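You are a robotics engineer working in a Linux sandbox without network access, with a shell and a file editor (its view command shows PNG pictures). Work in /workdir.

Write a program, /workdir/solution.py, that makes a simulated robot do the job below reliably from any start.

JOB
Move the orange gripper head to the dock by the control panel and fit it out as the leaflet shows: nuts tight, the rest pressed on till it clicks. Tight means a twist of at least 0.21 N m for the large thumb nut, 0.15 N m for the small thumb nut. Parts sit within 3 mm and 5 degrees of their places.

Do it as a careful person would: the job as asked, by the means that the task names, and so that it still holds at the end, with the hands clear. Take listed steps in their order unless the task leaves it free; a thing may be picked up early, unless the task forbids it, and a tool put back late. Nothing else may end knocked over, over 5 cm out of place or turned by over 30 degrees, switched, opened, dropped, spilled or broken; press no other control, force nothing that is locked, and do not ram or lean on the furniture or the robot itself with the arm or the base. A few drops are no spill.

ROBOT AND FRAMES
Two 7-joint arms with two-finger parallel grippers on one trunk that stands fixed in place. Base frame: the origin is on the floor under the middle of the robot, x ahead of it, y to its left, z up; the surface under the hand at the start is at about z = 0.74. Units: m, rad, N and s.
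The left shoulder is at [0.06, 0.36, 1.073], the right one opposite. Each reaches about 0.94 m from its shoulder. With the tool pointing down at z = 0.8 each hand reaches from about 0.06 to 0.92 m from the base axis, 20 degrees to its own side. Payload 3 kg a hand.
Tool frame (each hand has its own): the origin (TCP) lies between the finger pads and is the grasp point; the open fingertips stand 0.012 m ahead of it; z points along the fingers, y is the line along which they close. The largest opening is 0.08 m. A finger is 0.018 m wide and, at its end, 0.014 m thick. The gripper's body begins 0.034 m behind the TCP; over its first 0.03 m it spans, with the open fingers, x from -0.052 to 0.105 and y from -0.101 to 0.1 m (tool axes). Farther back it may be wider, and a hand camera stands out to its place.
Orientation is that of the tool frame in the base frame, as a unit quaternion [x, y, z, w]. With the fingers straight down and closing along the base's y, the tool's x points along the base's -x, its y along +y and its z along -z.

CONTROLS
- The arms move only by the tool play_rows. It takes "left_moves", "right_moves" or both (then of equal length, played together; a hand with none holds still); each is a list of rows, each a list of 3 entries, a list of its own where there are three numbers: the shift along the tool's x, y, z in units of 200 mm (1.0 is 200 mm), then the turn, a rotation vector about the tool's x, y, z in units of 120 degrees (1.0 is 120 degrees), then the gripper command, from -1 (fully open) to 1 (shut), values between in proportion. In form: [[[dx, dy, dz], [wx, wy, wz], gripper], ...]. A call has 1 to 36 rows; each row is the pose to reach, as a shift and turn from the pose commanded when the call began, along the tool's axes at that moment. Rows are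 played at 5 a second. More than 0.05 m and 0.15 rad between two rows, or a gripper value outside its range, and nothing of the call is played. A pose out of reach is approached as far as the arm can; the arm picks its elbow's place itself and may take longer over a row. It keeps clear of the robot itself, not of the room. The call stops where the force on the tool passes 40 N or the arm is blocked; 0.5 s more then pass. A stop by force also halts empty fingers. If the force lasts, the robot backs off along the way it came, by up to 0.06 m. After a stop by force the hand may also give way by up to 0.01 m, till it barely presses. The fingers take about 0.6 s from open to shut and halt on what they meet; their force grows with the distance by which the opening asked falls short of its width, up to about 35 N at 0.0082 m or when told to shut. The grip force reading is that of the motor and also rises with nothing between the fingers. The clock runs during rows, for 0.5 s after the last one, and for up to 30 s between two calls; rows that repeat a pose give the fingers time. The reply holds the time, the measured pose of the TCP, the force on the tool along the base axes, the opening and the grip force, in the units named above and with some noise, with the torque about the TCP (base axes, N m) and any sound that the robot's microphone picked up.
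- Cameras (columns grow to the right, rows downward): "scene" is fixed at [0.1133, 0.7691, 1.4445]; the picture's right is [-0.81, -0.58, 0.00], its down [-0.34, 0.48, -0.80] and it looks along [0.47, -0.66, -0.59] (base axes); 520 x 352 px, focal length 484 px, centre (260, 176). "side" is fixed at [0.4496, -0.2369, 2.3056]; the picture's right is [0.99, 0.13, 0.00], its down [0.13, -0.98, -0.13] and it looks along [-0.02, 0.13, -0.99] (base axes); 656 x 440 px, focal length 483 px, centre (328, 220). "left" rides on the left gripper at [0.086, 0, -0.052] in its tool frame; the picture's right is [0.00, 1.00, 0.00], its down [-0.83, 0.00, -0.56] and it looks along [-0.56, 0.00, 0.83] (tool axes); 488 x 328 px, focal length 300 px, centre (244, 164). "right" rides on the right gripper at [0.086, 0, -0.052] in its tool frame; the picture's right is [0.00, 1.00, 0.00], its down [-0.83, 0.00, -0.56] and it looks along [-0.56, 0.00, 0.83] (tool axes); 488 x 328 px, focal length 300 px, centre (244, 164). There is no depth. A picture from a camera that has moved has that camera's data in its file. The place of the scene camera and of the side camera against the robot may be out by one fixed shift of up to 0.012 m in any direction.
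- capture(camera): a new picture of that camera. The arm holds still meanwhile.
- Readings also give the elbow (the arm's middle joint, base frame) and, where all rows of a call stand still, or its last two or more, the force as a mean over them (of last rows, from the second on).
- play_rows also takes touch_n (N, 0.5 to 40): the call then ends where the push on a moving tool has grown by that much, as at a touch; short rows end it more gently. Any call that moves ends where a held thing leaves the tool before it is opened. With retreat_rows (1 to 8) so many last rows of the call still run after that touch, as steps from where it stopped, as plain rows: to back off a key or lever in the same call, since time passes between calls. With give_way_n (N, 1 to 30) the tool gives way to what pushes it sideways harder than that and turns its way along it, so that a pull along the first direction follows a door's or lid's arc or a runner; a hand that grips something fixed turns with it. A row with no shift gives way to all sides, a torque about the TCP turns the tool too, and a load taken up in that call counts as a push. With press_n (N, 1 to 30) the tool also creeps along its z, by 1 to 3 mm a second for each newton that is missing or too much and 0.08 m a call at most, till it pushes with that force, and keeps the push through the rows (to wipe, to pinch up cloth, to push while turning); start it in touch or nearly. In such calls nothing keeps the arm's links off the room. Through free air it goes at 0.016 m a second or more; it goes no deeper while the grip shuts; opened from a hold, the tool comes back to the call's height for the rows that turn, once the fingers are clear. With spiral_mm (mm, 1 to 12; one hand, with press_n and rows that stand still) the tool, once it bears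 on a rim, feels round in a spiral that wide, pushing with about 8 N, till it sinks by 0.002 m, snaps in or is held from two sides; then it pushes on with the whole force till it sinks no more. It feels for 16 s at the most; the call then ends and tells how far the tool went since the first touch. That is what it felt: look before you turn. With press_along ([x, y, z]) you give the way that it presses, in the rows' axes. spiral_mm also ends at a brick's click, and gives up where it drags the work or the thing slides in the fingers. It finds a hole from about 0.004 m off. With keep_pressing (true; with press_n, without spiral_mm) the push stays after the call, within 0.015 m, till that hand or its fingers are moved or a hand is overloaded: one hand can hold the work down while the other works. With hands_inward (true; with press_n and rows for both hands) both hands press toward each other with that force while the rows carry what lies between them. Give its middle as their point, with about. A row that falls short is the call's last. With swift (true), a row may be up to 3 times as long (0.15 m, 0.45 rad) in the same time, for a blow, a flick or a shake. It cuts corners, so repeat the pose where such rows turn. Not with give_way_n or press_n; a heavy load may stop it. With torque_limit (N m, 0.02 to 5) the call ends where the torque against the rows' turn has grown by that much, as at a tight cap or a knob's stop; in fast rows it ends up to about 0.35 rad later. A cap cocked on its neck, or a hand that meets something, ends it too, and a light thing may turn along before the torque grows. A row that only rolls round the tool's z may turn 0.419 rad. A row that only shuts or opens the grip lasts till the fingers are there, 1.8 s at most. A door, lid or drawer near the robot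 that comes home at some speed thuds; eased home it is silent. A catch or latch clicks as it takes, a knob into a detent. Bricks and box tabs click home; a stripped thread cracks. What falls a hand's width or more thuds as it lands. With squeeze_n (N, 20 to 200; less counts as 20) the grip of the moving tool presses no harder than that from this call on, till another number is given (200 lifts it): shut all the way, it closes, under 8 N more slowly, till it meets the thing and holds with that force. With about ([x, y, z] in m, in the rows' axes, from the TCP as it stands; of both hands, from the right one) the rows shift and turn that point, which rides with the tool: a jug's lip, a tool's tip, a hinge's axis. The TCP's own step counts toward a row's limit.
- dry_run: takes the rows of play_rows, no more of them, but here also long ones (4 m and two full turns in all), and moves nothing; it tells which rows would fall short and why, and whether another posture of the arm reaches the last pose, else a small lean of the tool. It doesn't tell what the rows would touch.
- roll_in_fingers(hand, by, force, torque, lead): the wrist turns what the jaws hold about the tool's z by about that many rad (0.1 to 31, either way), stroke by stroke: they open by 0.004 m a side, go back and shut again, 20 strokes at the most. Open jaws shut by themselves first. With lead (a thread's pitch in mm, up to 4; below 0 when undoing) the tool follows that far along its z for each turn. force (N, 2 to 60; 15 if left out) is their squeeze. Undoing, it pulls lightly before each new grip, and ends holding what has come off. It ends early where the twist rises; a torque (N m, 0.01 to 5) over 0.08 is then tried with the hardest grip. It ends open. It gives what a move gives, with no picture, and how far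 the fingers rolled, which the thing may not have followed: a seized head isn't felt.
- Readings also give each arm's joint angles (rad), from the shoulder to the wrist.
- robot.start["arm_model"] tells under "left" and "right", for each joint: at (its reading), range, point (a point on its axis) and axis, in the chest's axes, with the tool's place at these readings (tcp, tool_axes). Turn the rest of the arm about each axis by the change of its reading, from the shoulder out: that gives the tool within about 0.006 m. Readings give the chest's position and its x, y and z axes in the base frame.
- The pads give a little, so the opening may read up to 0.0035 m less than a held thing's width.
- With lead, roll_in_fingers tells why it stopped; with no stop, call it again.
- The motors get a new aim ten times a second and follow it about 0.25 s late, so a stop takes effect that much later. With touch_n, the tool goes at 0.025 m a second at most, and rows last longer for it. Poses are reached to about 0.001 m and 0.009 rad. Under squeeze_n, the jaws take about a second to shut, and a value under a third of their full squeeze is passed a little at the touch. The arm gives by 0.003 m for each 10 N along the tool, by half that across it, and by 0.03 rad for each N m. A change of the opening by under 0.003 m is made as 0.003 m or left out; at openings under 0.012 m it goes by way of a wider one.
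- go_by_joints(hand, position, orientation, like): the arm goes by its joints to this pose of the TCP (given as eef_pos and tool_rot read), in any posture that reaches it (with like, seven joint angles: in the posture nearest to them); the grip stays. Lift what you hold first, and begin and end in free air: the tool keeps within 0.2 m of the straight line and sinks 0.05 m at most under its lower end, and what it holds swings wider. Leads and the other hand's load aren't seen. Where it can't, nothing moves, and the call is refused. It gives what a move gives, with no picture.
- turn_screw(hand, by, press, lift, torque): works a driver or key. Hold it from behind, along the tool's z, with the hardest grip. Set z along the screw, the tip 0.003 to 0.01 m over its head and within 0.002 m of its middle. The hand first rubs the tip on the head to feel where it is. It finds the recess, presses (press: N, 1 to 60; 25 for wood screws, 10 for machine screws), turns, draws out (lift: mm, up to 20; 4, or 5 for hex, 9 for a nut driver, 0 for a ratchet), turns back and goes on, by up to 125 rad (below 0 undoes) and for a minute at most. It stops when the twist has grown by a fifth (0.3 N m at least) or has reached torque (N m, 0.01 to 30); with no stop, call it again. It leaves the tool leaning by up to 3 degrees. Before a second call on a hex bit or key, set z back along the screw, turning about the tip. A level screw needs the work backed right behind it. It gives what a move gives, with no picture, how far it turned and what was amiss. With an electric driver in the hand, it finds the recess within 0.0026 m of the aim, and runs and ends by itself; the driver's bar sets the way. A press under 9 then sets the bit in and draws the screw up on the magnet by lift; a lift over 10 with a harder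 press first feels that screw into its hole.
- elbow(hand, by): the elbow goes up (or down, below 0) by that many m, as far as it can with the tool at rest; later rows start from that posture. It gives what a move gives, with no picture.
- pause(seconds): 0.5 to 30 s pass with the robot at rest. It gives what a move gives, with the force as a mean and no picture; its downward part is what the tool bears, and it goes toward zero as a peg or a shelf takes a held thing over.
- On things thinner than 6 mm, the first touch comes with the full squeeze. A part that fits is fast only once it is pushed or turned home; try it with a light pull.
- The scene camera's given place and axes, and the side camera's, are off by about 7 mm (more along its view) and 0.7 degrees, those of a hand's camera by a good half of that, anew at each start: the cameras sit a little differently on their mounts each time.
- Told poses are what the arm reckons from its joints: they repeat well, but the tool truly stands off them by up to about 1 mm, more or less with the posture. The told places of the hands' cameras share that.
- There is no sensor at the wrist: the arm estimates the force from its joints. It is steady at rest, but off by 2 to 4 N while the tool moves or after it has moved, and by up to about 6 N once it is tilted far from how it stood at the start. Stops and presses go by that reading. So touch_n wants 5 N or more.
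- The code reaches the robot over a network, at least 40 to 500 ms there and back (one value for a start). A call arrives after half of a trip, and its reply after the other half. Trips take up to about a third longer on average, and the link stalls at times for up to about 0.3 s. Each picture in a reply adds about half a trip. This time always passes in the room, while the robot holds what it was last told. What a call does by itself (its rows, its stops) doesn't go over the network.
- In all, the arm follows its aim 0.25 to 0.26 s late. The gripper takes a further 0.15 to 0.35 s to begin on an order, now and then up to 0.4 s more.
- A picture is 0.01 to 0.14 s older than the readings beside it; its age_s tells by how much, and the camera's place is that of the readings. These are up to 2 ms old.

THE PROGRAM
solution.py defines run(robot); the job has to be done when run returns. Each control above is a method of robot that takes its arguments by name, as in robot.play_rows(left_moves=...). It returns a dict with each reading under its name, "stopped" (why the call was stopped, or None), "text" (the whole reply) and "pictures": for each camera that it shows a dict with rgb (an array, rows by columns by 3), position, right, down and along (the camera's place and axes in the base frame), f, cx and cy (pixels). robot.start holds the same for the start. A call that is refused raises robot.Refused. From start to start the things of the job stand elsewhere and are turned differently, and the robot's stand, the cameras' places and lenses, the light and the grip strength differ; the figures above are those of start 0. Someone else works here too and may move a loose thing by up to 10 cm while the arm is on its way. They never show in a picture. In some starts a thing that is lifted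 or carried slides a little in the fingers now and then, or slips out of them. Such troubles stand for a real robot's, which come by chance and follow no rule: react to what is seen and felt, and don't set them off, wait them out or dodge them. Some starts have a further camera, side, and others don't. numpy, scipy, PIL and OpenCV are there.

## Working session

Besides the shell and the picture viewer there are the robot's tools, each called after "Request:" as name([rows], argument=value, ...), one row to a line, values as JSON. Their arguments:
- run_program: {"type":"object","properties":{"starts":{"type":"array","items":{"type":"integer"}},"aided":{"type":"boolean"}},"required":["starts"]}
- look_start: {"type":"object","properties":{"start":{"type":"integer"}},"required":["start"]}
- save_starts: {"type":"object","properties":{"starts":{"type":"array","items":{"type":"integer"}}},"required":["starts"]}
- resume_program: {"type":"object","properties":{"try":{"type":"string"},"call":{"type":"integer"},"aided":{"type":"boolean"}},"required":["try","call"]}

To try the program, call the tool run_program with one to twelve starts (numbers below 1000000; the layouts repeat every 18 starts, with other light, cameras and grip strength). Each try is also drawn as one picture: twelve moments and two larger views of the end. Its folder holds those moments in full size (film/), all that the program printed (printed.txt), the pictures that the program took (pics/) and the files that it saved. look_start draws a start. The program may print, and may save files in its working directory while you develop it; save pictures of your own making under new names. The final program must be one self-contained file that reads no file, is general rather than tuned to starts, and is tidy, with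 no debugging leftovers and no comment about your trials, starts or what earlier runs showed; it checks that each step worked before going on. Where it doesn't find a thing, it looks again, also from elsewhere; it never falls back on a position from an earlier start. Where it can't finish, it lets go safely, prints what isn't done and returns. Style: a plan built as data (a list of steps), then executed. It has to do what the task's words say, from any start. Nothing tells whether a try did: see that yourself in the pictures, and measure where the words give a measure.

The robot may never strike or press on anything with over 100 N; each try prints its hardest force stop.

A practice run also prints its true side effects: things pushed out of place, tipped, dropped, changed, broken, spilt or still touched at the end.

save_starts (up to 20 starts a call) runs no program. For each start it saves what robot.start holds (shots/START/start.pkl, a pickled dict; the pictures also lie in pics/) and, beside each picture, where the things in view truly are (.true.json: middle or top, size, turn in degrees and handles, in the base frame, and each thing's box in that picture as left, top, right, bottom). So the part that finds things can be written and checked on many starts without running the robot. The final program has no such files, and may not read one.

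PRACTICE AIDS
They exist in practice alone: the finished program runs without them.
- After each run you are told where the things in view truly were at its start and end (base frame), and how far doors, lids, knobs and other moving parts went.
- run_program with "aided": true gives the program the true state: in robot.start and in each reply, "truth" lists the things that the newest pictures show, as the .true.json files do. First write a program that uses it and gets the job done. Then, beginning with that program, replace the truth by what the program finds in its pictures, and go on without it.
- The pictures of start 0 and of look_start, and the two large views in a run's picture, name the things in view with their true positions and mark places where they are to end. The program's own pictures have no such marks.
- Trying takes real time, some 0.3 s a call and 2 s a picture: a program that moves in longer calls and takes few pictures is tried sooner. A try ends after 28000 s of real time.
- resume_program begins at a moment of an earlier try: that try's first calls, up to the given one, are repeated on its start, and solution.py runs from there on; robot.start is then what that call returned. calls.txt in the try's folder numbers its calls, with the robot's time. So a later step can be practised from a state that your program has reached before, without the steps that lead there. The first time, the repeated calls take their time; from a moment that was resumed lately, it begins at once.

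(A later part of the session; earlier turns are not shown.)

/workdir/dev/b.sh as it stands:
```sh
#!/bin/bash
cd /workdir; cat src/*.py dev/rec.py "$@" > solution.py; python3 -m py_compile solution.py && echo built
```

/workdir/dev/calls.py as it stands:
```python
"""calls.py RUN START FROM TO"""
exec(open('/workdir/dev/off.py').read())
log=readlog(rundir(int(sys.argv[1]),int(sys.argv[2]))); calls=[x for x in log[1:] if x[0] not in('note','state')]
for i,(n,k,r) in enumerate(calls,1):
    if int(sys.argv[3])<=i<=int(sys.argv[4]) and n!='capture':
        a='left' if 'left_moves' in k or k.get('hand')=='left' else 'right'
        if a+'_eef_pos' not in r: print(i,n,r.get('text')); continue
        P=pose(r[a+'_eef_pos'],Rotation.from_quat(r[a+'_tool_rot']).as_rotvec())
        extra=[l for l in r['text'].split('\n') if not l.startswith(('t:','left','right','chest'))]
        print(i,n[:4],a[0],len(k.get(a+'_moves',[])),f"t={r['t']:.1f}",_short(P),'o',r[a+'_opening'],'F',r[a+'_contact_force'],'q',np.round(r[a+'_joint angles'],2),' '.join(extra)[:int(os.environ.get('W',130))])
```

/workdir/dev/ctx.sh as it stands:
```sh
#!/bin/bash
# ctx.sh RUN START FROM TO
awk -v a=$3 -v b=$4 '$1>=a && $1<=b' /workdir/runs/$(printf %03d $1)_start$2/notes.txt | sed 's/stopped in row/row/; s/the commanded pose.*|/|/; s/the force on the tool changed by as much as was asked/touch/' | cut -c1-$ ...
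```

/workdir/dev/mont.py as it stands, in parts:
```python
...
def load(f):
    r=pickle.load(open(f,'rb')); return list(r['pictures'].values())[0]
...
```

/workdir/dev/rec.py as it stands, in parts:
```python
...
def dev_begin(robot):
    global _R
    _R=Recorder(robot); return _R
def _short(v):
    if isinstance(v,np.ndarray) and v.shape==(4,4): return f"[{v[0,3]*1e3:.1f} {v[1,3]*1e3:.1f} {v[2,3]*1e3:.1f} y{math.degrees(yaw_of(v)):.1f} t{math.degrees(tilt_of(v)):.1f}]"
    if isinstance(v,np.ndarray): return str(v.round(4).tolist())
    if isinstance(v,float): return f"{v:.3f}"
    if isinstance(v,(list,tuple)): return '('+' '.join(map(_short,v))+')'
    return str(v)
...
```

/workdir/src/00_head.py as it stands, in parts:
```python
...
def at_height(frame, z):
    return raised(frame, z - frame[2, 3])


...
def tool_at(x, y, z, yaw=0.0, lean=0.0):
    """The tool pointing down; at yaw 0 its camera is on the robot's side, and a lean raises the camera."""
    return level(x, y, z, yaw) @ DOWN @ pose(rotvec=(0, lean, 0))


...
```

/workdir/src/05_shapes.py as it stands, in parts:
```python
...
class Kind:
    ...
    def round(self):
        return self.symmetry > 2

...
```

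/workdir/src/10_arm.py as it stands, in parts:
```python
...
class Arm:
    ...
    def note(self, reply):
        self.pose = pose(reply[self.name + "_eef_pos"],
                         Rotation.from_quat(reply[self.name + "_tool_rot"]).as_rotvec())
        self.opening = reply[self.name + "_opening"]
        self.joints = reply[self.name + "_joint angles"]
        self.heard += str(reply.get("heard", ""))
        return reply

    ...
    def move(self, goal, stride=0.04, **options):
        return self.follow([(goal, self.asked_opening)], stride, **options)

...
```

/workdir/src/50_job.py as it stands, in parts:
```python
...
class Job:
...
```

View /workdir/tmp/a.png

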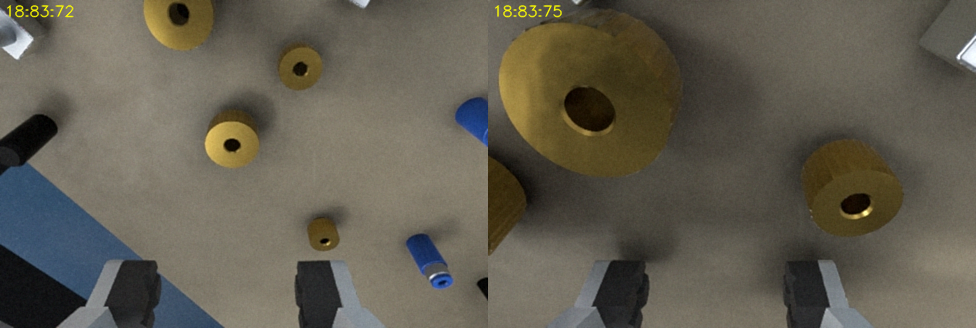

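```bash
cd /workdir; W=200 dev/ctx.sh 17 72 500 620 | grep -v identify | cut -c1-200
```

```text
501 t=994 hover: kind=small thumb nut was=[526.8 -263.2 740.0 y0.0 t0.0] seen=(([527.7 -264.3 740.0 y-0.0 t0.0] 0.926))
504 t=1000 close: kind=small thumb nut was=[527.7 -264.3 740.0 y-0.0 t0.0] seen=[528.2 -263.5 740.0 y0.0 t0.0] share=0.875
506 t=1003 gripped: kind=small thumb nut held=[-0.4 0.0 19.4 y60.1 t0.2] opening=0.020
509 t=1010 dropped: kind=small thumb nut tool=[470.3 -115.0 820.3 y-13.3 t12.9]
517 t=1022 examined: kind=small thumb nut near=[0.4694, -0.1148, 0.755] seen=None up=None score=None
533 t=1054 examined: kind=small thumb nut near=[0.3224, -0.0751, 0.755] seen=[322.7 -74.6 757.2 y-22.5 t5.5] up=-0.995 score=0.784
533 t=1054 FOUND: kind=small thumb nut middle=[0.3235, -0.0749, 0.7482] tilt=174.533 truth=(((0.324 -0.075 0.749) 180 -149.000))
533 t=1054 relay: kind=small thumb nut arm=right cost=23.829 at=[322.7 -74.6 757.2 y-22.5 t5.5] to=[394.1 -357.1 757.0 y-60.0 t65.4]
536 t=1066 hover: kind=small thumb nut was=[322.7 -74.6 757.2 y-22.5 t5.5] seen=()
536 t=1066 tracked: kind=small thumb nut seen=[322.3 -75.1 757.2 y-22.5 t5.5] share=0.840
539 t=1072 close: kind=small thumb nut was=[322.3 -75.1 757.2 y-22.5 t5.5] seen=[321.4 -73.2 757.2 y-22.5 t5.5] share=0.767
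544 t=1077 gripped: kind=small thumb nut held=[-2.8 -0.1 -2.0 y-179.9 t13.6] opening=0.020
    545 play_rows: row 4 (right hand): the held thing left the tool; | 
545 t=1079 trouble: what=the hand was stopped on its way
556 t=1104 examined: kind=small thumb nut near=[0.3238, -0.0812, 0.755] seen=[357.8 -51.8 750.4 y22.3 t89.6] up=-0.007 score=0.906
565 t=1124 examined: kind=small thumb nut near=[0.3662, -0.0484, 0.7503] seen=[356.9 -52.2 751.1 y21.0 t87.9] up=0.036 score=0.848
565 t=1124 FOUND: kind=small thumb nut middle=[0.3653, -0.049, 0.7514] tilt=87.948 truth=(((0.365 -0.049 0.751) 90 111.000))
565 t=1124 relay: kind=small thumb nut arm=left cost=10.731 at=[356.9 -52.2 751.1 y21.0 t87.9] to=[506.7 -368.8 742.7 y160.0 t22.9]
569 t=1140 hover: kind=small thumb nut was=[356.9 -52.2 751.1 y21.0 t87.9] seen=()
569 t=1140 tracked: kind=small thumb nut seen=[357.9 -51.4 751.1 y21.0 t87.9] share=0.882
572 t=1146 close: kind=small thumb nut was=[357.9 -51.4 751.1 y21.0 t87.9] seen=[358.0 -51.4 751.1 y21.9 t87.9] share=0.652
574 t=1149 gripped: kind=small thumb nut held=[-10.8 0.0 11.4 y-179.9 t74.3] opening=0.020
    575 play_rows: row 5 (left hand): the held thing left the tool; | 
575 t=1150 trouble: what=the hand was stopped on its way
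585 t=1170 examined: kind=small thumb nut near=[0.3662, -0.048, 0.755] seen=[398.1 -22.3 758.0 y84.7 t3.9] up=-0.998 score=0.867
585 t=1170 FOUND: kind=small thumb nut middle=[0.3981, -0.0217, 0.749] tilt=176.081 truth=(((0.398 -0.022 0.749) 180 59.000) ((0.373 0.091 0.749) 0 -110.000))
585 t=1170 relay: kind=small thumb nut arm=left cost=25.590 at=[398.1 -22.3 758.0 y84.7 t3.9] to=[502.7 -367.3 758.2 y160.0 t59.7]
589 t=1185 hover: kind=small thumb nut was=[398.1 -22.3 758.0 y84.7 t3.9] seen=()
589 t=1185 tracked: kind=small thumb nut seen=[397.4 -22.9 758.0 y84.7 t3.9] share=0.880
592 t=1191 close: kind=small thumb nut was=[397.4 -22.9 758.0 y84.7 t3.9] seen=[397.8 -23.2 758.0 y84.7 t3.9] share=0.739
597 t=1196 gripped: kind=small thumb nut held=[-1.3 -0.0 -1.7 y-135.7 t8.2] opening=0.020
600 t=1201 in hand: kind=small thumb nut change=[-0.0007, -0.0005, -0.0009] share=0.811 held=[-1.3 -0.0 -1.7 y-135.7 t8.2] seen=[428.2 -124.7 831.6 y41.3 t4.9]
601 t=1202 trouble: what=the hand cannot get there
601 t=1202 trouble: what=GAVE UP the hand cannot get there
604 t=1225 in hand: kind=small thumb nut change=[-0.0001, -0.0003, -0.0005] share=0.792 held=[-1.8 -0.7 -0.8 y-135.7 t8.0] seen=[347.3 -38.2 803.8 y38.6 t27.0]
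605 t=1226 trouble: what=the hand cannot get there
608 t=1250 in hand: kind=small thumb nut change=[0.0, -0.0, -0.0] share=0.792 held=[-2.2 -0.7 -0.5 y-135.7 t7.8] seen=[347.3 1.1 804.9 y41.5 t37.0]
609 t=1251 trouble: what=the hand cannot get there
612 t=1275 in hand: kind=small thumb nut change=[-0.0, 0.0, 0.0001] share=0.811 held=[-2.2 -0.7 -0.5 y-135.6 t7.6] seen=[347.6 -19.8 804.7 y39.4 t31.1]
613 t=1276 trouble: what=the hand cannot get there
613 t=1276 trouble: what=GAVE UP the hand cannot get there
616 t=1300 in hand: kind=small thumb nut change=[0.0, -0.0, 0.0] share=0.811 held=[-2.1 -0.7 -0.5 y-135.6 t7.3] seen=[367.4 -39.6 804.8 y38.0 t26.3]
618 t=1306 end: 
```

```bash
cd /workdir; W=200 dev/ctx.sh 17 73 120 330 | grep -v identify | cut -c1-200
```

```text
121 t=231 examined: kind=small thumb nut near=[0.3902, -0.2303, 0.755] seen=[393.1 -231.0 740.0 y-160.9 t0.0] up=1.000 score=0.785
121 t=231 FOUND: kind=small thumb nut middle=[0.3931, -0.231, 0.749] tilt=0.000 truth=(((0.460 -0.156 0.749) 0 -73.000) ((0.394 -0.230 0.749) 0 -105.000))
123 t=237 hover: kind=black finger tip was=[651.7 -184.2 740.0 y-0.0 t0.0] seen=(([652.3 -185.9 740.0 y-0.0 t0.0] 0.851))
126 t=242 close: kind=black finger tip was=[652.3 -185.9 740.0 y-0.0 t0.0] seen=[653.2 -186.7 740.0 y0.0 t0.0] share=1.000
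131 t=247 gripped: kind=black finger tip held=[0.0 -0.1 26.8 y59.9 t0.5] opening=0.015
134 t=253 dropped: kind=black finger tip tool=[652.7 -186.3 830.6 y54.1 t35.2]
142 t=270 examined: kind=black finger tip near=[0.6489, -0.1907, 0.755] seen=[689.3 -152.9 748.0 y171.9 t90.0] up=0.000 score=0.939
142 t=270 FOUND: kind=black finger tip middle=[0.6725, -0.1505, 0.748] tilt=89.982 truth=(((0.673 -0.150 0.748) 90 -98.000))
142 t=270 relay: kind=black finger tip arm=right cost=13.698 at=[689.3 -152.9 748.0 y171.9 t90.0] to=[393.2 -332.7 742.4 y-40.0 t14.3]
145 t=282 hover: kind=black finger tip was=[689.3 -152.9 748.0 y171.9 t90.0] seen=()
145 t=282 tracked: kind=black finger tip seen=[688.6 -153.2 748.0 y171.8 t90.0] share=1.000
    147 play_rows: row 19 (right hand): touch; | 
148 t=290 trouble: what=the black finger tip could not be got at
156 t=302 examined: kind=black finger tip near=[0.6718, -0.1508, 0.755] seen=[689.1 -153.1 746.7 y172.2 t88.5] up=0.027 score=0.907
156 t=302 FOUND: kind=black finger tip middle=[0.6723, -0.1508, 0.7472] tilt=88.475 truth=(((0.673 -0.150 0.748) 90 -98.000))
156 t=302 relay: kind=black finger tip arm=right cost=4.423 at=[689.1 -153.1 746.7 y172.2 t88.5] to=[395.2 -313.8 749.0 y-107.8 t88.5]
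158 t=312 hover: kind=black finger tip was=[689.1 -153.1 746.7 y172.2 t88.5] seen=()
158 t=312 tracked: kind=black finger tip seen=[689.1 -152.7 746.7 y172.4 t88.5] share=0.962
161 t=317 close: kind=black finger tip was=[689.1 -152.7 746.7 y172.4 t88.5] seen=[689.1 -152.7 746.7 y172.4 t88.5] share=0.000
162 t=319 trouble: what=the black finger tip is not between the fingers
170 t=335 examined: kind=black finger tip near=[0.6722, -0.1505, 0.755] seen=[618.5 -184.9 747.7 y-169.0 t89.6] up=-0.007 score=0.818
179 t=355 examined: kind=black finger tip near=[0.6018, -0.1881, 0.7476] seen=[619.3 -184.6 747.2 y-169.0 t89.9] up=-0.001 score=0.919
179 t=355 FOUND: kind=black finger tip middle=[0.6026, -0.1878, 0.7471] tilt=90.078 truth=(((0.603 -0.187 0.748) 90 101.000))
179 t=355 relay: kind=black finger tip arm=left cost=15.368 at=[619.3 -184.6 747.2 y-169.0 t89.9] to=[391.7 -327.1 742.0 y-120.0 t11.5]
184 t=372 hover: kind=black finger tip was=[619.3 -184.6 747.2 y-169.0 t89.9] seen=()
184 t=372 tracked: kind=black finger tip seen=[619.6 -183.2 747.2 y-168.7 t89.9] share=1.000
187 t=377 close: kind=black finger tip was=[619.6 -183.2 747.2 y-168.7 t89.9] seen=[618.9 -183.2 747.2 y-168.8 t89.9] share=0.987
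190 t=381 gripped: kind=black finger tip held=[8.3 0.1 20.4 y0.1 t46.1] opening=0.015
193 t=390 in hand: kind=black finger tip change=[-0.0002, 0.0001, 0.0003] share=0.760 held=[8.3 0.1 20.4 y0.1 t46.1] seen=[391.3 -327.6 787.8 y-120.1 t11.6]
    195 play_rows: row 9 (left hand): touch; | 
195 t=394 put: kind=black finger tip tool=[394.3 -323.0 763.2 y-120.0 t34.7] at=[394.5 -323.4 763.5 y-120.1 t34.4] joints=[0.92, 1.023, 0.185, 1.395, 0.744, 0.571, -1.705]
206 t=424 examined: kind=black finger tip near=[0.3902, -0.3304, 0.755] seen=[391.7 -327.1 740.0 y31.0 t0.0] up=1.000 score=0.889
206 t=424 FOUND: kind=black finger tip middle=[0.3917, -0.3271, 0.757] tilt=0.000 truth=(((0.393 -0.327 0.757) 0 71.000))
209 t=432 hover: kind=gripper finger was=[670.4 -271.4 740.0 y153.4 t0.0] seen=(([671.1 -272.8 740.0 y153.9 t0.0] 0.800))
212 t=437 close: kind=gripper finger was=[671.1 -272.8 740.0 y153.9 t0.0] seen=[671.9 -273.6 740.0 y153.8 t0.0] share=0.971
214 t=440 gripped: kind=gripper finger held=[-5.3 0.0 15.0 y179.8 t0.4] opening=0.022
218 t=451 dropped: kind=gripper finger tool=[667.4 -271.1 839.6 y81.6 t41.1]
227 t=477 examined: kind=gripper finger near=[0.6674, -0.2683, 0.755] seen=None up=None score=None
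241 t=518 examined: kind=gripper finger near=[0.9001, -0.4597, 0.755] seen=None up=None score=None
250 t=540 examined: kind=gripper finger near=[0.6575, -0.3877, 0.755] seen=None up=None score=None
259 t=574 examined: kind=gripper finger near=[0.6069, -0.3923, 0.755] seen=[641.1 -393.0 764.5 y-111.0 t89.6] up=-0.007 score=0.625
259 t=574 FOUND: kind=gripper finger middle=[0.6462, -0.3799, 0.7644] tilt=90.384 truth=(((0.647 -0.379 0.765) 90 99.000))
259 t=574 relay: kind=gripper finger arm=right cost=2.687 at=[641.1 -393.0 764.5 y-111.0 t89.6] to=[577.8 -216.8 766.2 y-151.0 t89.6]
262 t=589 hover: kind=gripper finger was=[641.1 -393.0 764.5 y-111.0 t89.6] seen=()
262 t=589 tracked: kind=gripper finger seen=[641.9 -393.8 764.5 y-111.8 t89.6] share=0.539
265 t=594 close: kind=gripper finger was=[641.9 -393.8 764.5 y-111.8 t89.6] seen=[640.4 -393.1 764.5 y-111.1 t89.6] share=0.758
269 t=598 gripped: kind=gripper finger held=[0.9 -7.0 11.5 y96.2 t89.7] opening=0.014
271 t=602 in hand: kind=gripper finger change=[-0.0006, -0.0007, 0.0011] share=0.402 held=[0.9 -7.0 11.5 y96.2 t89.7] seen=[577.8 -217.7 812.5 y-150.2 t87.9]
    273 play_rows: row 9 (right hand): touch; | 
273 t=606 put: kind=gripper finger tool=[584.3 -212.8 776.3 y-55.8 t1.4] at=[584.8 -212.2 776.3 y-55.9 t1.7] joints=[0.279, 0.525, -0.005, 2.229, 0.021, 0.361, 1.232]
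283 t=619 examined: kind=gripper finger near=[0.5905, -0.2094, 0.755] seen=[579.4 -215.6 764.2 y-145.8 t89.4] up=-0.010 score=0.656
283 t=619 FOUND: kind=gripper finger middle=[0.591, -0.2077, 0.7641] tilt=90.598 truth=(((0.633 -0.101 0.754) 0 -164.000) ((0.592 -0.207 0.765) 90 34.000))
283 t=619 relay: kind=gripper finger arm=right cost=6.919 at=[579.4 -215.6 764.2 y-145.8 t89.4] to=[374.5 -148.4 748.6 y20.0 t20.1]
285 t=630 hover: kind=gripper finger was=[579.4 -215.6 764.2 y-145.8 t89.4] seen=()
285 t=630 tracked: kind=gripper finger seen=[579.3 -216.3 764.2 y-146.0 t89.4] share=0.749
288 t=636 close: kind=gripper finger was=[579.3 -216.3 764.2 y-146.0 t89.4] seen=[580.2 -215.4 764.2 y-146.0 t89.4] share=0.495
293 t=641 gripped: kind=gripper finger held=[0.3 0.0 13.1 y-179.9 t51.9] opening=0.022
    294 play_rows: row 7 (right hand): the held thing left the tool; | 
294 t=643 trouble: what=the hand was stopped on its way
303 t=659 examined: kind=gripper finger near=[0.5914, -0.207, 0.755] seen=[678.9 -154.3 760.4 y-148.8 t20.6] up=-0.936 score=0.674
312 t=680 examined: kind=gripper finger near=[0.6747, -0.1569, 0.7473] seen=[675.2 -157.3 755.2 y31.3 t36.1] up=0.808 score=0.561
312 t=680 FOUND: kind=gripper finger middle=[0.6822, -0.1529, 0.7665] tilt=36.124 truth=(((0.633 -0.101 0.754) 0 -164.000) ((0.674 -0.156 0.748) 160 32.000))
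312 t=680 relay: kind=gripper finger arm=right cost=13.983 at=[631.4 -101.6 740.0 y-163.0 t0.0] to=[530.0 -130.0 740.0 y-90.0 t0.0]
314 t=692 hover: kind=gripper finger was=[631.4 -101.6 740.0 y-163.0 t0.0] seen=()
314 t=692 tracked: kind=gripper finger seen=[631.8 -102.3 740.0 y-163.8 t0.0] share=0.932
    316 play_rows: row 15 (right hand): touch; | 
317 t=698 trouble: what=the gripper finger could not be got at
325 t=710 examined: kind=gripper finger near=[0.6318, -0.1023, 0.755] seen=[633.4 -101.8 740.0 y-162.9 t0.0] up=1.000 score=0.742
325 t=710 FOUND: kind=gripper finger middle=[0.6334, -0.1018, 0.754] tilt=0.000 truth=(((0.634 -0.101 0.754) 0 -163.000) ((0.675 -0.156 0.748) 160 31.000))
325 t=710 trouble: what=no move
325 t=710 trouble: what=GAVE UP no move
327 t=720 hover: kind=large thumb nut was=[439.7 -71.3 740.0 y-0.0 t0.0] seen=(([441.5 -75.5 740.0 y-0.0 t0.0] 0.957))
330 t=725 close: kind=large thumb nut was=[441.5 -75.5 740.0 y-0.0 t0.0] seen=[442.1 -74.8 740.0 y-0.0 t0.0] share=0.989
```

```bash
cd /workdir; W=200 python3 dev/calls.py 17 72 585 618 | cut -c1-330
```

```text
586 play r 20 t=1178.6 [364.3 -394.5 1006.6 y45.6 t0.4] o 0.08 F [-0.5, 0.0, 3.3] q [-1.29 -1.43  1.06  2.78  1.04  1.61 -1.77] 
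587 play r 6 t=1180.5 [360.6 -500.0 1050.3 y-0.2 t0.4] o 0.08 F [-0.9, -0.4, 2.0] q [-1.7  -1.38  0.99  2.65  0.97  1.66 -1.29] 
588 play l 14 t=1184.7 [390.6 -18.5 846.3 y-50.1 t6.0] o 0.0371 F [0.6, 0.2, 0.2] q [ 2.66 -0.9  -1.85  2.34 -1.32  0.91  0.84] 
590 play l 1 t=1186.8 [386.8 -18.1 846.1 y-50.6 t6.0] o 0.0371 F [1.7, 0.4, 1.0] q [ 2.66 -0.9  -1.85  2.35 -1.32  0.91  0.84] 
591 play l 19 t=1191.3 [397.5 -22.6 755.6 y-50.2 t6.1] o 0.0371 F [0.4, -0.3, 2.2] q [ 2.76 -1.15 -2.02  2.24 -1.61  0.95  0.93] 
593 play l 1 t=1192.5 [396.6 -21.8 755.6 y-50.2 t6.1] o 0.0371 F [1.3, 0.1, 1.5] q [ 2.76 -1.15 -2.02  2.24 -1.61  0.94  0.93] 
594 play l 1 t=1193.4 [397.2 -22.7 756.5 y-50.2 t6.1] o 0.0371 F [0.4, 1.0, 1.0] q [ 2.76 -1.14 -2.02  2.24 -1.6   0.95  0.93] 
595 play l 1 t=1194.3 [396.6 -21.7 755.3 y-50.2 t5.7] o 0.0371 F [0.5, 0.8, 1.5] q [ 2.77 -1.15 -2.02  2.24 -1.6   0.95  0.92] 
596 play l 1 t=1195.2 [397.5 -22.1 756.2 y-50.7 t6.1] o 0.0371 F [0.2, 0.3, -0.3] q [ 2.76 -1.15 -2.02  2.24 -1.6   0.95  0.92] 
597 play l 1 t=1196.5 [397.4 -22.1 756.1 y-50.7 t6.1] o 0.0199 F [0.2, 0.4, -0.2] q [ 2.76 -1.15 -2.02  2.24 -1.6   0.95  0.92] 
598 play l 36 t=1199.7 [428.9 -123.1 830.3 y-94.5 t4.4] o 0.0199 F [-1.0, 1.4, 0.0] q [ 2.86 -1.72 -1.58  1.95 -1.76  1.55  0.01] 
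599 play l 21 t=1200.6 [429.0 -123.0 830.7 y-94.3 t4.4] o 0.0199 F [-1.0, 1.5, 0.1] q [ 2.86 -1.72 -1.58  1.95 -1.76  1.55  0.01] 
601 play l 21 t=1201.9 [428.9 -123.0 830.6 y-94.3 t4.4] o 0.0199 F [-1.0, 1.3, 0.0] q [ 2.86 -1.72 -1.58  1.95 -1.76  1.55  0.01] 
602 play l 4 t=1203.5 [430.2 -122.4 865.7 y-94.3 t4.4] o 0.0199 F [0.0, 0.0, 0.9] q [ 2.86 -1.57 -1.58  1.95 -1.62  1.49  0.02] 
603 play l 11 t=1224.8 [348.4 -36.1 804.1 y-100.1 t19.2] o 0.0199 F [-1.3, 1.6, 1.1] q [ 2.86 -1.72 -1.61  2.13 -1.69  1.95  0.1 ] 
605 play l 5 t=1226.1 [348.4 -36.2 804.1 y-100.1 t19.2] o 0.0199 F [-1.2, 1.7, 1.1] q [ 2.86 -1.72 -1.61  2.13 -1.69  1.95  0.1 ] 
606 play l 4 t=1227.8 [350.3 -34.8 839.1 y-99.7 t19.1] o 0.0199 F [-1.0, -1.5, -0.2] q [ 2.86 -1.56 -1.6   2.13 -1.54  1.87  0.11] 
607 play l 12 t=1249.7 [348.4 3.1 805.6 y-100.3 t29.4] o 0.0199 F [-0.1, 1.5, 1.6] q [ 2.86 -1.72 -1.61  2.14 -1.66  2.13  0.12] 
609 play l 3 t=1251.0 [348.4 3.2 805.5 y-100.2 t29.3] o 0.0199 F [-0.2, 1.4, 1.8] q [ 2.86 -1.72 -1.61  2.14 -1.66  2.13  0.12] 
610 play l 4 t=1252.7 [349.1 4.8 840.2 y-99.7 t29.4] o 0.0199 F [1.2, 0.9, 1.0] q [ 2.86 -1.56 -1.6   2.14 -1.51  2.05  0.14] 
611 play l 13 t=1274.6 [348.7 -17.8 805.1 y-100.5 t23.8] o 0.0199 F [0.1, 1.4, 1.2] q [ 2.86 -1.67 -1.63  2.13 -1.64  1.99  0.11] 
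613 play l 4 t=1275.9 [348.5 -16.9 805.1 y-100.4 t24.3] o 0.0199 F [0.8, 1.5, 0.6] q [ 2.86 -1.72 -1.61  2.13 -1.67  2.04  0.11] 
614 play l 4 t=1277.5 [350.2 -14.9 840.1 y-99.9 t24.2] o 0.0199 F [0.4, 1.8, 1.4] q [ 2.86 -1.56 -1.6   2.14 -1.52  1.96  0.12] 
615 play l 13 t=1300.0 [368.5 -37.6 805.0 y-100.6 t19.2] o 0.0199 F [-2.5, 0.2, 1.2] q [ 2.86 -1.72 -1.6   2.09 -1.7   1.96  0.05] 
617 play l 5 t=1301.2 [368.4 -37.5 805.0 y-100.6 t19.2] o 0.0199 F [-2.3, 0.2, 1.0] q [ 2.85 -1.72 -1.6   2.09 -1.7   1.96  0.05] 
618 play l 18 t=1305.6 [360.2 499.5 1051.7 y0.1 t0.5] o 0.0199 F [1.2, -0.5, -0.7] q [ 0.87 -1.43 -0.99  2.64 -0.99  1.72  0.45] 
```

```bash
cd /workdir; cat > tmp/j2.py <<'E'
import glob,pickle,numpy as np,sys
np.set_printoptions(precision=2,suppress=True,linewidth=200)
homes=[]
for d in sorted(glob.glob('runs/01[3-8]_*')):
    try: f=open(d+'/log.pkl','rb')
    except: continue
    last={}; i=0
    while True:
        try: n,k,r=pickle.load(f)
        except Exception: break
        if n in('note','state'): continue
        if n!='start': i+=1
        if not isinstance(r,dict) or 'left_joint angles' not in r: continue
        for a in('left','right'):
            q=np.array(r[a+'_joint angles']); p=np.array(r[a+'_eef_pos'])
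            if a in last:
                q0,p0=last[a]
                home=abs(abs(p0[1])-.5)<.01 and abs(p0[2]-1.05)<.01
                if home and np.linalg.norm(p-p0)>.05: homes.append((q0[2]*(1 if a=='left' else -1),abs(q[2])>1.5))
                if abs(q0[2])<1.5<abs(q[2]): print(d[5:],i,a[0],'HOME' if home else '    ',q0[:3],p0,'->',q[:3],p)
            last[a]=(q,p)
h=np.array(homes)
for lo in np.arange(-1.25,1.5,.25):
    s=(h[:,0]>=lo)&(h[:,0]<lo+.25); print(lo,s.sum(),h[s,1].sum())
E
python3 tmp/j2.py
```

```text
014_start36 322 r      [-0.74 -0.02  1.17] [ 0.36 -0.23  0.82] -> [-0.88 -0.42  1.52] [ 0.36 -0.23  0.84]
014_start36 489 r HOME [-1.26 -0.92  0.75] [ 0.36 -0.5   1.05] -> [-1.27 -0.42  1.68] [ 0.44 -0.26  0.86]
014_start43 750 l      [-0.35  0.99  1.17] [0.75 0.15 1.01] -> [-2.49  1.15  2.22] [0.36 0.5  1.05]
016_start56 462 r HOME [-0.97 -0.76  0.5 ] [ 0.36 -0.5   1.05] -> [-1.98 -0.84  2.19] [0.56 0.04 1.03]
016_start56 480 r HOME [-1.11 -0.81  0.63] [ 0.36 -0.5   1.05] -> [-1.53 -0.5   1.7 ] [ 0.49 -0.18  1.03]
016_start56 489 l HOME [-0.94 -0.75  0.48] [0.36 0.5  1.05] -> [-1.64 -0.44  1.95] [0.49 0.1  1.03]
016_start57 363 l HOME [ 0.11 -0.77 -0.51] [0.36 0.5  1.05] -> [-0.59 -1.17  1.52] [0.31 0.23 0.86]
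016_start61 442 l      [ 1.35  0.52 -0.85] [0.53 0.13 0.84] -> [ 2.08  0.81 -2.55] [0.36 0.5  1.05]
016_start63 193 r      [ 1.15  0.24 -0.45] [ 0.48 -0.01  0.91] -> [ 2.55  1.46 -1.58] [ 0.3  -0.26  0.86]
016_start63 202 r      [ 2.17  0.81 -1.17] [ 0.27 -0.29  0.77] -> [-1.93  0.22  2.34] [ 0.27 -0.29  0.91]
016_start64 162 l      [ 1.49  0.67 -0.85] [ 0.53 -0.06  0.9 ] -> [ 2.04  0.82 -2.52] [0.36 0.5  1.05]
016_start64 241 l      [ 1.44  0.7  -0.91] [ 0.57 -0.04  0.92] -> [ 2.06  0.81 -2.54] [0.36 0.5  1.05]
016_start65 181 r      [ 1.41  0.54 -1.05] [ 0.53 -0.08  1.03] -> [ 2.38  0.38 -1.77] [ 0.44 -0.04  1.01]
016_start65 191 r      [ 1.66  0.55 -1.32] [ 0.5  -0.11  1.03] -> [ 2.4   0.78 -1.87] [ 0.41 -0.07  1.01]
016_start65 201 r      [ 1.62  0.56 -1.3 ] [ 0.5  -0.11  1.03] -> [ 2.39  0.77 -1.86] [ 0.41 -0.07  1.01]
016_start65 276 r      [ 1.41  0.75 -0.9 ] [ 0.58 -0.    0.88] -> [ 1.96  0.86 -2.46] [ 0.36 -0.5   1.05]
016_start70 288 r HOME [-1.13 -0.84  0.65] [ 0.36 -0.5   1.05] -> [-2.1  -0.49  2.31] [ 0.59 -0.26  0.86]
016_start70 338 r      [-0.64  0.89  1.17] [ 0.53 -0.09  0.84] -> [-2.5   1.14  2.23] [ 0.36 -0.5   1.05]
017_start72 123 r HOME [-1.17 -0.85  0.68] [ 0.36 -0.5   1.05] -> [-1.34 -0.2   1.69] [ 0.44 -0.26  0.86]
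017_start72 232 r HOME [-1.24 -0.9   0.74] [ 0.36 -0.5   1.05] -> [-2.46 -0.45  2.32] [ 0.56 -0.45  0.84]
017_start72 301 r      [-1.34 -0.76  1.35] [ 0.44 -0.26  1.03] -> [-1.71 -0.76  1.58] [ 0.61 -0.26  1.05]
017_start72 308 l HOME [ 0.7  -1.21 -0.95] [0.36 0.5  1.05] -> [ 2.66 -0.43 -1.91] [0.44 0.02 1.03]
017_start72 317 r HOME [-1.39 -1.01  0.84] [ 0.36 -0.5   1.05] -> [-1.55 -0.93  1.57] [ 0.5  -0.14  1.03]
017_start72 326 l HOME [ 0.68 -1.17 -0.93] [0.36 0.5  1.05] -> [ 2.38 -0.49 -1.84] [0.5  0.14 1.03]
017_start72 339 r      [-1.75 -0.99  1.35] [ 0.56 -0.38  1.05] -> [-2.45 -0.87  1.58] [ 0.56 -0.65  1.05]
017_start72 348 l      [ 1.45  0.79 -1.11] [ 0.56 -0.1   1.05] -> [ 1.74  0.48 -1.57] [0.56 0.18 1.05]
017_start72 353 r HOME [-1.56 -1.2   0.94] [ 0.36 -0.5   1.05] -> [-2.12 -1.1   1.84] [ 0.64 -0.44  0.86]
017_start72 467 l      [ 0.82  0.84 -0.81] [0.44 0.41 0.8 ] -> [ 1.09 -0.48 -1.52] [0.41 0.44 0.86]
017_start72 500 r HOME [-1.27 -0.92  0.76] [ 0.36 -0.5   1.05] -> [-1.75 -0.51  2.04] [ 0.53 -0.26  0.85]
017_start72 549 l      [ 1.82 -0.42 -1.16] [0.34 0.1  0.92] -> [ 2.86 -1.21 -1.73] [ 0.34 -0.1   0.86]
017_start72 558 r HOME [-1.15 -0.85  0.66] [ 0.36 -0.5   1.05] -> [-0.74 -1.11  1.68] [ 0.35 -0.04  0.85]
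017_start72 568 l HOME [ 0.84 -1.41 -1.  ] [0.36 0.5  1.05] -> [ 2.62 -1.45 -1.69] [ 0.39 -0.04  0.85]
017_start72 578 r HOME [-1.47 -1.1   0.9 ] [ 0.36 -0.5   1.05] -> [-0.7  -1.45  1.61] [ 0.35 -0.03  0.86]
017_start72 588 l HOME [ 0.81 -1.35 -0.98] [0.36 0.5  1.05] -> [ 2.67 -0.9  -1.85] [ 0.39 -0.02  0.85]
017_start73 410 l      [ 1.31 -0.69 -1.1 ] [0.43 0.27 0.97] -> [ 1.98 -0.55 -1.75] [0.45 0.21 0.86]
017_start73 424 l      [ 1.11 -0.83 -0.89] [0.4  0.31 1.01] -> [ 2.36 -0.98 -1.91] [0.6  0.17 0.86]
017_start73 476 l      [ 1.83 -1.13 -1.25] [0.38 0.16 0.97] -> [ 2.25 -1.14 -1.65] [0.39 0.08 0.86]
017_start76 108 r      [-0.68  0.75  1.29] [ 0.44 -0.06  0.86] -> [-1.57  0.59  2.14] [ 0.42 -0.17  1.01]
017_start76 159 r      [-1.29 -0.29  1.45] [ 0.42 -0.36  0.86] -> [-2.21 -0.43  2.46] [ 0.42 -0.36  0.77]
017_start76 197 r      [0.12 1.09 1.07] [0.43 0.19 0.83] -> [-2.11  0.9   2.23] [ 0.38 -0.31  0.99]
017_start76 200 l      [ 1.63 -0.62 -1.46] [0.43 0.25 0.89] -> [ 2.04 -0.7  -1.74] [0.45 0.18 0.86]
017_start76 427 r HOME [-0.87 -0.73  0.41] [ 0.36 -0.5   1.05] -> [-1.47 -0.54  2.  ] [ 0.49 -0.14  0.86]
017_start78 77 r      [-0.77  0.68  1.1 ] [ 0.56 -0.18  0.86] -> [-2.54  0.96  2.27] [ 0.38 -0.47  1.03]
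017_start78 154 r      [-1.26  0.95  1.27] [ 0.59 -0.37  0.85] -> [-2.6   1.04  2.28] [ 0.36 -0.5   1.05]
017_start78 171 r      [-1.28  0.95  1.3 ] [ 0.59 -0.37  0.86] -> [-1.97  0.58  1.91] [ 0.51 -0.44  1.01]
017_start78 177 r      [-1.11 -0.5   1.19] [ 0.51 -0.28  1.01] -> [-1.33 -0.23  1.75] [ 0.44 -0.11  1.03]
017_start78 197 l      [-1.01 -0.96  1.36] [0.33 0.38 0.87] -> [-1.07 -1.58  1.57] [0.32 0.39 0.87]
017_start78 205 r HOME [-1.12 -0.83  0.64] [ 0.36 -0.5   1.05] -> [-1.66 -0.77  1.93] [0.51 0.01 1.03]
017_start78 231 r      [-1.68 -0.78  1.22] [ 0.39 -0.5   1.03] -> [-2.12 -1.11  1.78] [ 0.58 -0.49  0.86]
017_start78 249 r HOME [-1.52 -1.16  0.93] [ 0.36 -0.5   1.05] -> [-0.64 -1.04  1.75] [0.27 0.09 0.86]
017_start78 281 r      [-1.26 -0.84  1.35] [ 0.52 -0.27  1.01] -> [-1.65 -1.    1.58] [ 0.55 -0.17  1.03]
017_start78 285 r      [-1.13 -1.25  1.29] [ 0.46 -0.12  1.01] -> [-0.53 -1.57  1.57] [ 0.29 -0.25  0.87]
017_start78 297 l      [ 0.54 -0.37  0.15] [0.33 0.15 0.92] -> [ 2.65 -1.05 -1.7 ] [ 0.31 -0.03  0.86]
017_start78 306 r HOME [-1.74 -1.45  1.  ] [ 0.36 -0.5   1.05] -> [-0.98 -1.43  1.61] [ 0.42 -0.12  0.86]
017_start78 317 r      [-1.96 -1.36  1.48] [ 0.72 -0.03  1.02] -> [-2.05 -1.46  1.62] [ 0.76 -0.12  0.9 ]
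017_start78 333 l HOME [ 0.77 -1.3  -0.97] [0.36 0.5  1.05] -> [ 2.31 -1.23 -1.57] [0.81 0.35 1.04]
017_start78 369 r HOME [-1.7  -1.39  0.99] [ 0.36 -0.5   1.05] -> [-2.14 -1.47  1.7 ] [ 0.77 -0.18  0.86]
017_start78 379 l HOME [ 0.94 -1.54 -1.  ] [0.36 0.5  1.05] -> [ 2.1  -1.46 -1.55] [0.58 0.21 0.9 ]
017_start78 397 r      [-1.71 -1.33  1.32] [ 0.5  -0.26  1.03] -> [-1.69 -1.42  1.64] [ 0.57 -0.34  0.86]
017_start78 430 l      [-0.06  0.62  0.78] [0.38 0.19 0.8 ] -> [-1.51  0.65  1.61] [0.39 0.24 0.86]
017_start78 439 r HOME [-1.72 -1.42  1.  ] [ 0.36 -0.5   1.05] -> [-0.8  -1.43  1.64] [ 0.37 -0.07  0.85]
017_start78 467 r      [-1.31 -0.95  1.44] [ 0.44 -0.11  1.03] -> [-1.64 -1.01  1.55] [ 0.61 -0.11  1.05]
017_start78 483 r HOME [-1.46 -1.08  0.89] [ 0.36 -0.5   1.05] -> [-1.58 -1.07  1.61] [0.5  0.01 1.03]
017_start78 512 l      [-1.1  -0.81  1.45] [0.39 0.05 1.03] -> [-1.45 -0.89  1.58] [0.56 0.05 1.05]
017_start78 533 r HOME [-1.63 -1.28  0.97] [ 0.36 -0.5   1.05] -> [-0.98 -1.43  1.59] [ 0.4  -0.21  0.86]
017_start78 596 l      [-1.28 -0.06  1.39] [0.45 0.33 0.86] -> [-1.5  -0.19  1.71] [0.46 0.31 0.86]
017_start78 628 l      [0.78 1.34 0.83] [ 0.44 -0.17  0.81] -> [-2.36  1.33  2.15] [0.36 0.5  1.05]
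017_start78 629 r HOME [-1.72 -1.4   0.99] [ 0.36 -0.5   1.05] -> [-1.07 -1.44  1.62] [ 0.46 -0.09  0.86]
017_start78 650 l      [-0.78  0.99  1.25] [0.47 0.14 0.82] -> [-1.06  1.19  1.53] [0.46 0.15 0.88]
017_start78 653 l      [-1.17  1.22  1.46] [0.46 0.15 0.86] -> [-1.17  1.08  1.56] [0.49 0.19 0.9 ]
017_start78 681 l      [0.05 1.21 1.22] [ 0.39 -0.19  0.83] -> [-2.28  1.44  2.14] [0.36 0.5  1.05]
017_start78 682 r HOME [-1.71 -1.39  0.99] [ 0.36 -0.5   1.05] -> [-0.84 -1.39  1.6 ] [ 0.38 -0.17  0.86]
017_start78 737 l      [-0.69  1.25  1.46] [0.42 0.03 0.86] -> [-2.24  1.47  2.14] [0.36 0.5  1.05]
017_start78 738 r HOME [-1.52 -1.14  0.93] [ 0.36 -0.5   1.05] -> [-0.87 -1.01  1.74] [0.38 0.01 0.87]
018_start80 374 r HOME [-0.86 -0.73  0.4 ] [ 0.36 -0.5   1.05] -> [-1.38 -0.49  1.93] [ 0.47 -0.16  0.86]
018_start80 616 r      [0.07 0.97 0.85] [0.66 0.07 0.92] -> [-2.57  1.07  2.27] [ 0.36 -0.5   1.05]
018_start80 656 r      [-0.41  0.94  1.09] [ 0.63 -0.05  0.88] -> [-2.56  1.08  2.27] [ 0.36 -0.5   1.05]
018_start81 318 l HOME [-0.82 -0.72  0.36] [0.36 0.5  1.05] -> [-1.61 -0.88  2.44] [ 0.45 -0.22  0.85]
018_start82 311 l      [ 1.53  0.69 -0.89] [ 0.53 -0.06  0.9 ] -> [ 2.06  0.8  -2.53] [0.36 0.5  1.05]
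018_start82 459 l      [ 1.51  0.54 -0.89] [ 0.53 -0.01  0.91] -> [ 2.07  0.81 -2.55] [0.36 0.5  1.05]
018_start83 357 r HOME [ 0.53 -1.02 -0.85] [ 0.36 -0.5   1.05] -> [ 2.65 -0.69 -2.12] [ 0.53 -0.08  0.85]
018_start83 420 l HOME [-1.06 -0.8   0.59] [0.36 0.5  1.05] -> [-1.63 -0.96  2.35] [ 0.49 -0.2   0.85]
018_start83 521 r HOME [ 0.72 -1.24 -0.95] [ 0.36 -0.5   1.05] -> [ 2.46 -0.85 -1.76] [ 0.38 -0.04  0.86]
018_start83 566 l HOME [-1.22 -0.89  0.72] [0.36 0.5  1.05] -> [-1.3  -0.43  2.04] [0.43 0.07 0.86]
018_start83 584 r HOME [ 0.87 -1.45 -0.99] [ 0.36 -0.5   1.05] -> [ 2.35 -1.32 -1.78] [ 0.71 -0.24  0.86]
018_start83 616 r HOME [ 0.85 -1.41 -1.  ] [ 0.36 -0.5   1.05] -> [ 2.8  -1.08 -1.83] [0.43 0.07 0.86]
018_start83 658 r HOME [ 0.84 -1.4  -0.99] [ 0.36 -0.5   1.05] -> [ 1.96 -1.28 -1.68] [ 0.55 -0.25  0.86]
-1.25 3 2.0
-1.0 30 18.0
-0.75 33 8.0
-0.5 57 2.0
-0.25 35 0.0
0.0 54 0.0
0.25 26 2.0
0.5 9 2.0
0.75 8 4.0
1.0 2 1.0
1.25 0 0.0
```

```bash
cd /workdir; cat > dev/e8.py <<'E'

def run(robot):
    robot = dev_begin(robot); job = Job(robot)
    L, R = job.arms
    def q(tag, a): print(tag, a.name, f"t={robot.t:.1f}", np.round(a.joints, 2), _short(a.pose))
    def elbow(a, by=0.2):
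        try: r = a.note(robot.elbow(hand=a.name, by=by)); q("elbow", a); print('   ', r['stopped'], r[a.name+'_elbow'], [l for l in r['text'].split('\n') if not l.startswith(('t:','left','right','chest'))])
        except robot.Refused as e: print("refused", e)
    def joints(a, tool, like):
        try: r = a.note(robot.go_by_joints(hand=a.name, position=tool[:3, 3].tolist(), like=like, orientation=Rotation.from_matrix(tool[:3, :3]).as_quat().tolist())); q("joints", a); print('   ', r['stopped'], [l for l in r['text'].split('\n') if not l.startswith(('t:','left','right','chest'))])
        except robot.Refused as e: print("refused", e)
    q("start", L); q("start", R)
    L.asked_opening = 0.037
    elbow(R); elbow(R)
    elbow(L)
    L.move(at_height(L.pose, 1.05)); q("up", L)
    joints(L, L.pose, [-0.9, 0.0, 0, 2.2, 0, 1, 0])
    L.move(L.home); q("home", L)
    joints(L, L.home, [0.44, -0.68, 0, 2.75, 0, 1.08, 0.4])
    joints(R, R.home, [-0.44, -0.68, 0, 2.75, 0, 1.08, -0.4])
    for p in [(0.5, -0.2), (0.33, -0.05), (0.7, 0.1), (0.35, 0.3), (0.6, -0.3), (0.35, 0.1), (0.6, 0.4)]:
        L.move(tool_at(*p, 0.96, -0.5)); q("moved", L); elbow(L)
E
dev/b.sh dev/e8.py
```

```text
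built
```

Request:
resume_program(try="017_start72", call=588)

```text
start 72: the program ran to its end; ended at 1235 s after 22 calls; force stops 0; side effects: gr lock1 on the floor; picture: runs/019_start72/film.png
truly, at the start (base frame, m): orange gripper head middle [0.412, 0.198, 0.795], turned 31.0 degrees; gripper finger middle [0.629, -0.243, 0.754], turned 71.0 degrees; gripper finger middle [0.563, -0.459, 0.754], turned 64.0 degrees; large thumb nut middle [0.33, -0.229, 0.75], turned 118.0 degrees; large thumb nut middle [0.381, -0.331, 0.75], turned 168.0 degrees; small thumb nut middle [0.528, -0.267, 0.749], turned 7.0 degrees; small thumb nut middle [0.463, -0.372, 0.749], turned 95.0 degrees; yellow part pusher middle [0.375, -0.004, 0.76], turned 165.0 degrees; black finger tip middle [0.463, -0.507, 0.757], turned -161.0 degrees; black finger tip middle [0.443, -0.265, 0.757], turned 82.0 degrees; black finger tip middle [0.404, -0.122, 0.757], turned 124.0 degrees; black finger tip middle [0.56, -0.558, 0.757], turned -89.0 degrees; blue air coupling middle [0.636, -0.438, 0.757], turned 41.0 degrees; blue air coupling middle [0.793, -0.269, 0.757], turned 155.0 degrees
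truly, at the end (base frame, m): orange gripper head middle [0.529, -0.06, 0.803], turned 90.0 degrees; gripper finger middle [0.629, -0.243, 0.754], turned 71.0 degrees; gripper finger middle [0.553, -0.48, 0.754], turned 59.0 degrees; large thumb nut middle [0.33, -0.229, 0.75], turned 118.0 degrees; large thumb nut middle [0.447, 0.05, 0.015], turned 52.0 degrees; small thumb nut middle [0.398, -0.022, 0.749], turned 59.0 degrees; small thumb nut middle [0.373, 0.091, 0.749], turned -110.0 degrees; yellow part pusher middle [0.352, 0.246, 0.76], turned -43.0 degrees; black finger tip middle [0.463, -0.507, 0.757], turned -161.0 degrees; black finger tip middle [0.351, 0.17, 0.757], turned -161.0 degrees; black finger tip middle [0.404, -0.122, 0.757], turned 124.0 degrees; black finger tip middle [0.56, -0.558, 0.757], turned -89.0 degrees; blue air coupling middle [0.434, -0.252, 0.757], turned -92.0 degrees; blue air coupling middle [0.793, -0.269, 0.757], turned 155.0 degrees; leaflet middle [0.82, 0.266, 0.873], turned -103.0 degrees
 [-0.46 -0.68  0.02  2.75  0.02  1.06 -0.45] [360.2 -500.1 1050.1 y-0.0 t0.3]
    None [-0.0592, -0.299, 1.3709] []
elbow right t=1188.3 [-0.46 -0.68  0.02  2.75  0.02  1.06 -0.45] [360.3 -499.9 1050.0 y-0.0 t0.3]
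    None [-0.0592, -0.299, 1.3709] []
elbow left t=1189.7 [ 2.85 -0.57 -2.07  2.37 -1.03  0.62  0.7 ] [389.8 -17.6 846.3 y-50.1 t6.0]
    None [0.276, 0.3489, 1.3179] []
up left t=1192.3 [ 2.22 -0.55 -1.25  2.29 -0.68  1.06  0.48] [389.1 -19.3 1050.0 y-50.1 t6.0]
joints left t=1196.9 [-0.04 -0.25  0.88  2.33  0.19  0.88 -0.15] [389.0 -19.7 1049.8 y-50.1 t6.1]
    None []
home left t=1200.5 [-0.52 -0.68  0.08  2.75  0.06  1.07 -0.49] [359.2 500.0 1049.5 y0.0 t0.2]
joints left t=1202.4 [ 0.08 -0.76 -0.49  2.74 -0.37  1.13 -0.12] [359.7 500.0 1050.0 y0.2 t0.1]
    None []
joints right t=1203.4 [-0.42 -0.68 -0.02  2.75 -0.01  1.06 -0.43] [360.2 -500.4 1049.9 y0.0 t0.4]
    None []
moved left t=1207.9 [ 0.83  0.61  0.11  1.47 -0.07  1.06  0.44] [496.8 -201.2 959.5 y-28.9 t0.3]
elbow left t=1208.9 [ 0.82  0.61  0.11  1.48 -0.07  1.06  0.44] [496.9 -201.0 959.6 y-28.8 t0.2]
    None [0.223, 0.1711, 1.2838] []
moved left t=1210.8 [ 0.82 -0.01  0.17  2.4   0.    0.75  0.48] [330.4 -49.5 959.5 y-28.8 t0.1]
elbow left t=1211.8 [ 0.82 -0.01  0.17  2.39  0.    0.76  0.48] [330.5 -49.8 959.6 y-29.0 t0.2]
    None [0.1041, 0.293, 1.3899] []
moved left t=1214.6 [ 0.45  0.54 -0.08  1.6   0.06  1.   -0.15] [699.8 102.3 959.6 y-28.4 t0.2]
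elbow left t=1215.7 [ 0.45  0.54 -0.08  1.6   0.05  1.   -0.14] [699.3 101.8 959.9 y-28.4 t0.3]
    None [0.2718, 0.265, 1.3029] []
moved left t=1218.7 [ 0.33 -0.65 -0.16  2.99 -0.13  0.8  -0.2 ] [350.1 299.8 959.3 y-28.4 t0.3]
elbow left t=1219.7 [ 0.33 -0.65 -0.16  2.99 -0.13  0.8  -0.2 ] [350.2 299.7 959.3 y-28.4 t0.3]
    None [-0.0562, 0.4141, 1.3729] []
moved left t=1224.0 [ 0.83  1.15  0.14  0.55 -0.13  1.45  0.39] [576.5 -251.6 957.3 y-29.0 t0.2]
elbow left t=1224.9 [ 0.83  1.15  0.14  0.55 -0.13  1.45  0.39] [576.7 -251.6 957.7 y-29.0 t0.0]
    None [0.2701, 0.1161, 1.1291] []
moved left t=1229.0 [ 0.65 -0.3   0.09  2.71  0.04  0.73  0.2 ] [350.3 98.8 961.9 y-29.0 t0.0]
elbow left t=1230.0 [ 0.65 -0.3   0.09  2.71  0.04  0.73  0.2 ] [350.3 98.7 961.8 y-29.0 t0.1]
    None [0.0432, 0.364, 1.399] []
moved left t=1233.5 [ 0.26  0.12 -0.34  2.23  0.06  0.8  -0.61] [597.3 402.7 961.9 y-28.4 t0.1]
elbow left t=1234.5 [ 0.26  0.12 -0.34  2.23  0.06  0.8  -0.61] [597.3 402.6 961.6 y-28.4 t0.1]
    None [0.179, 0.3568, 1.3769] []
```

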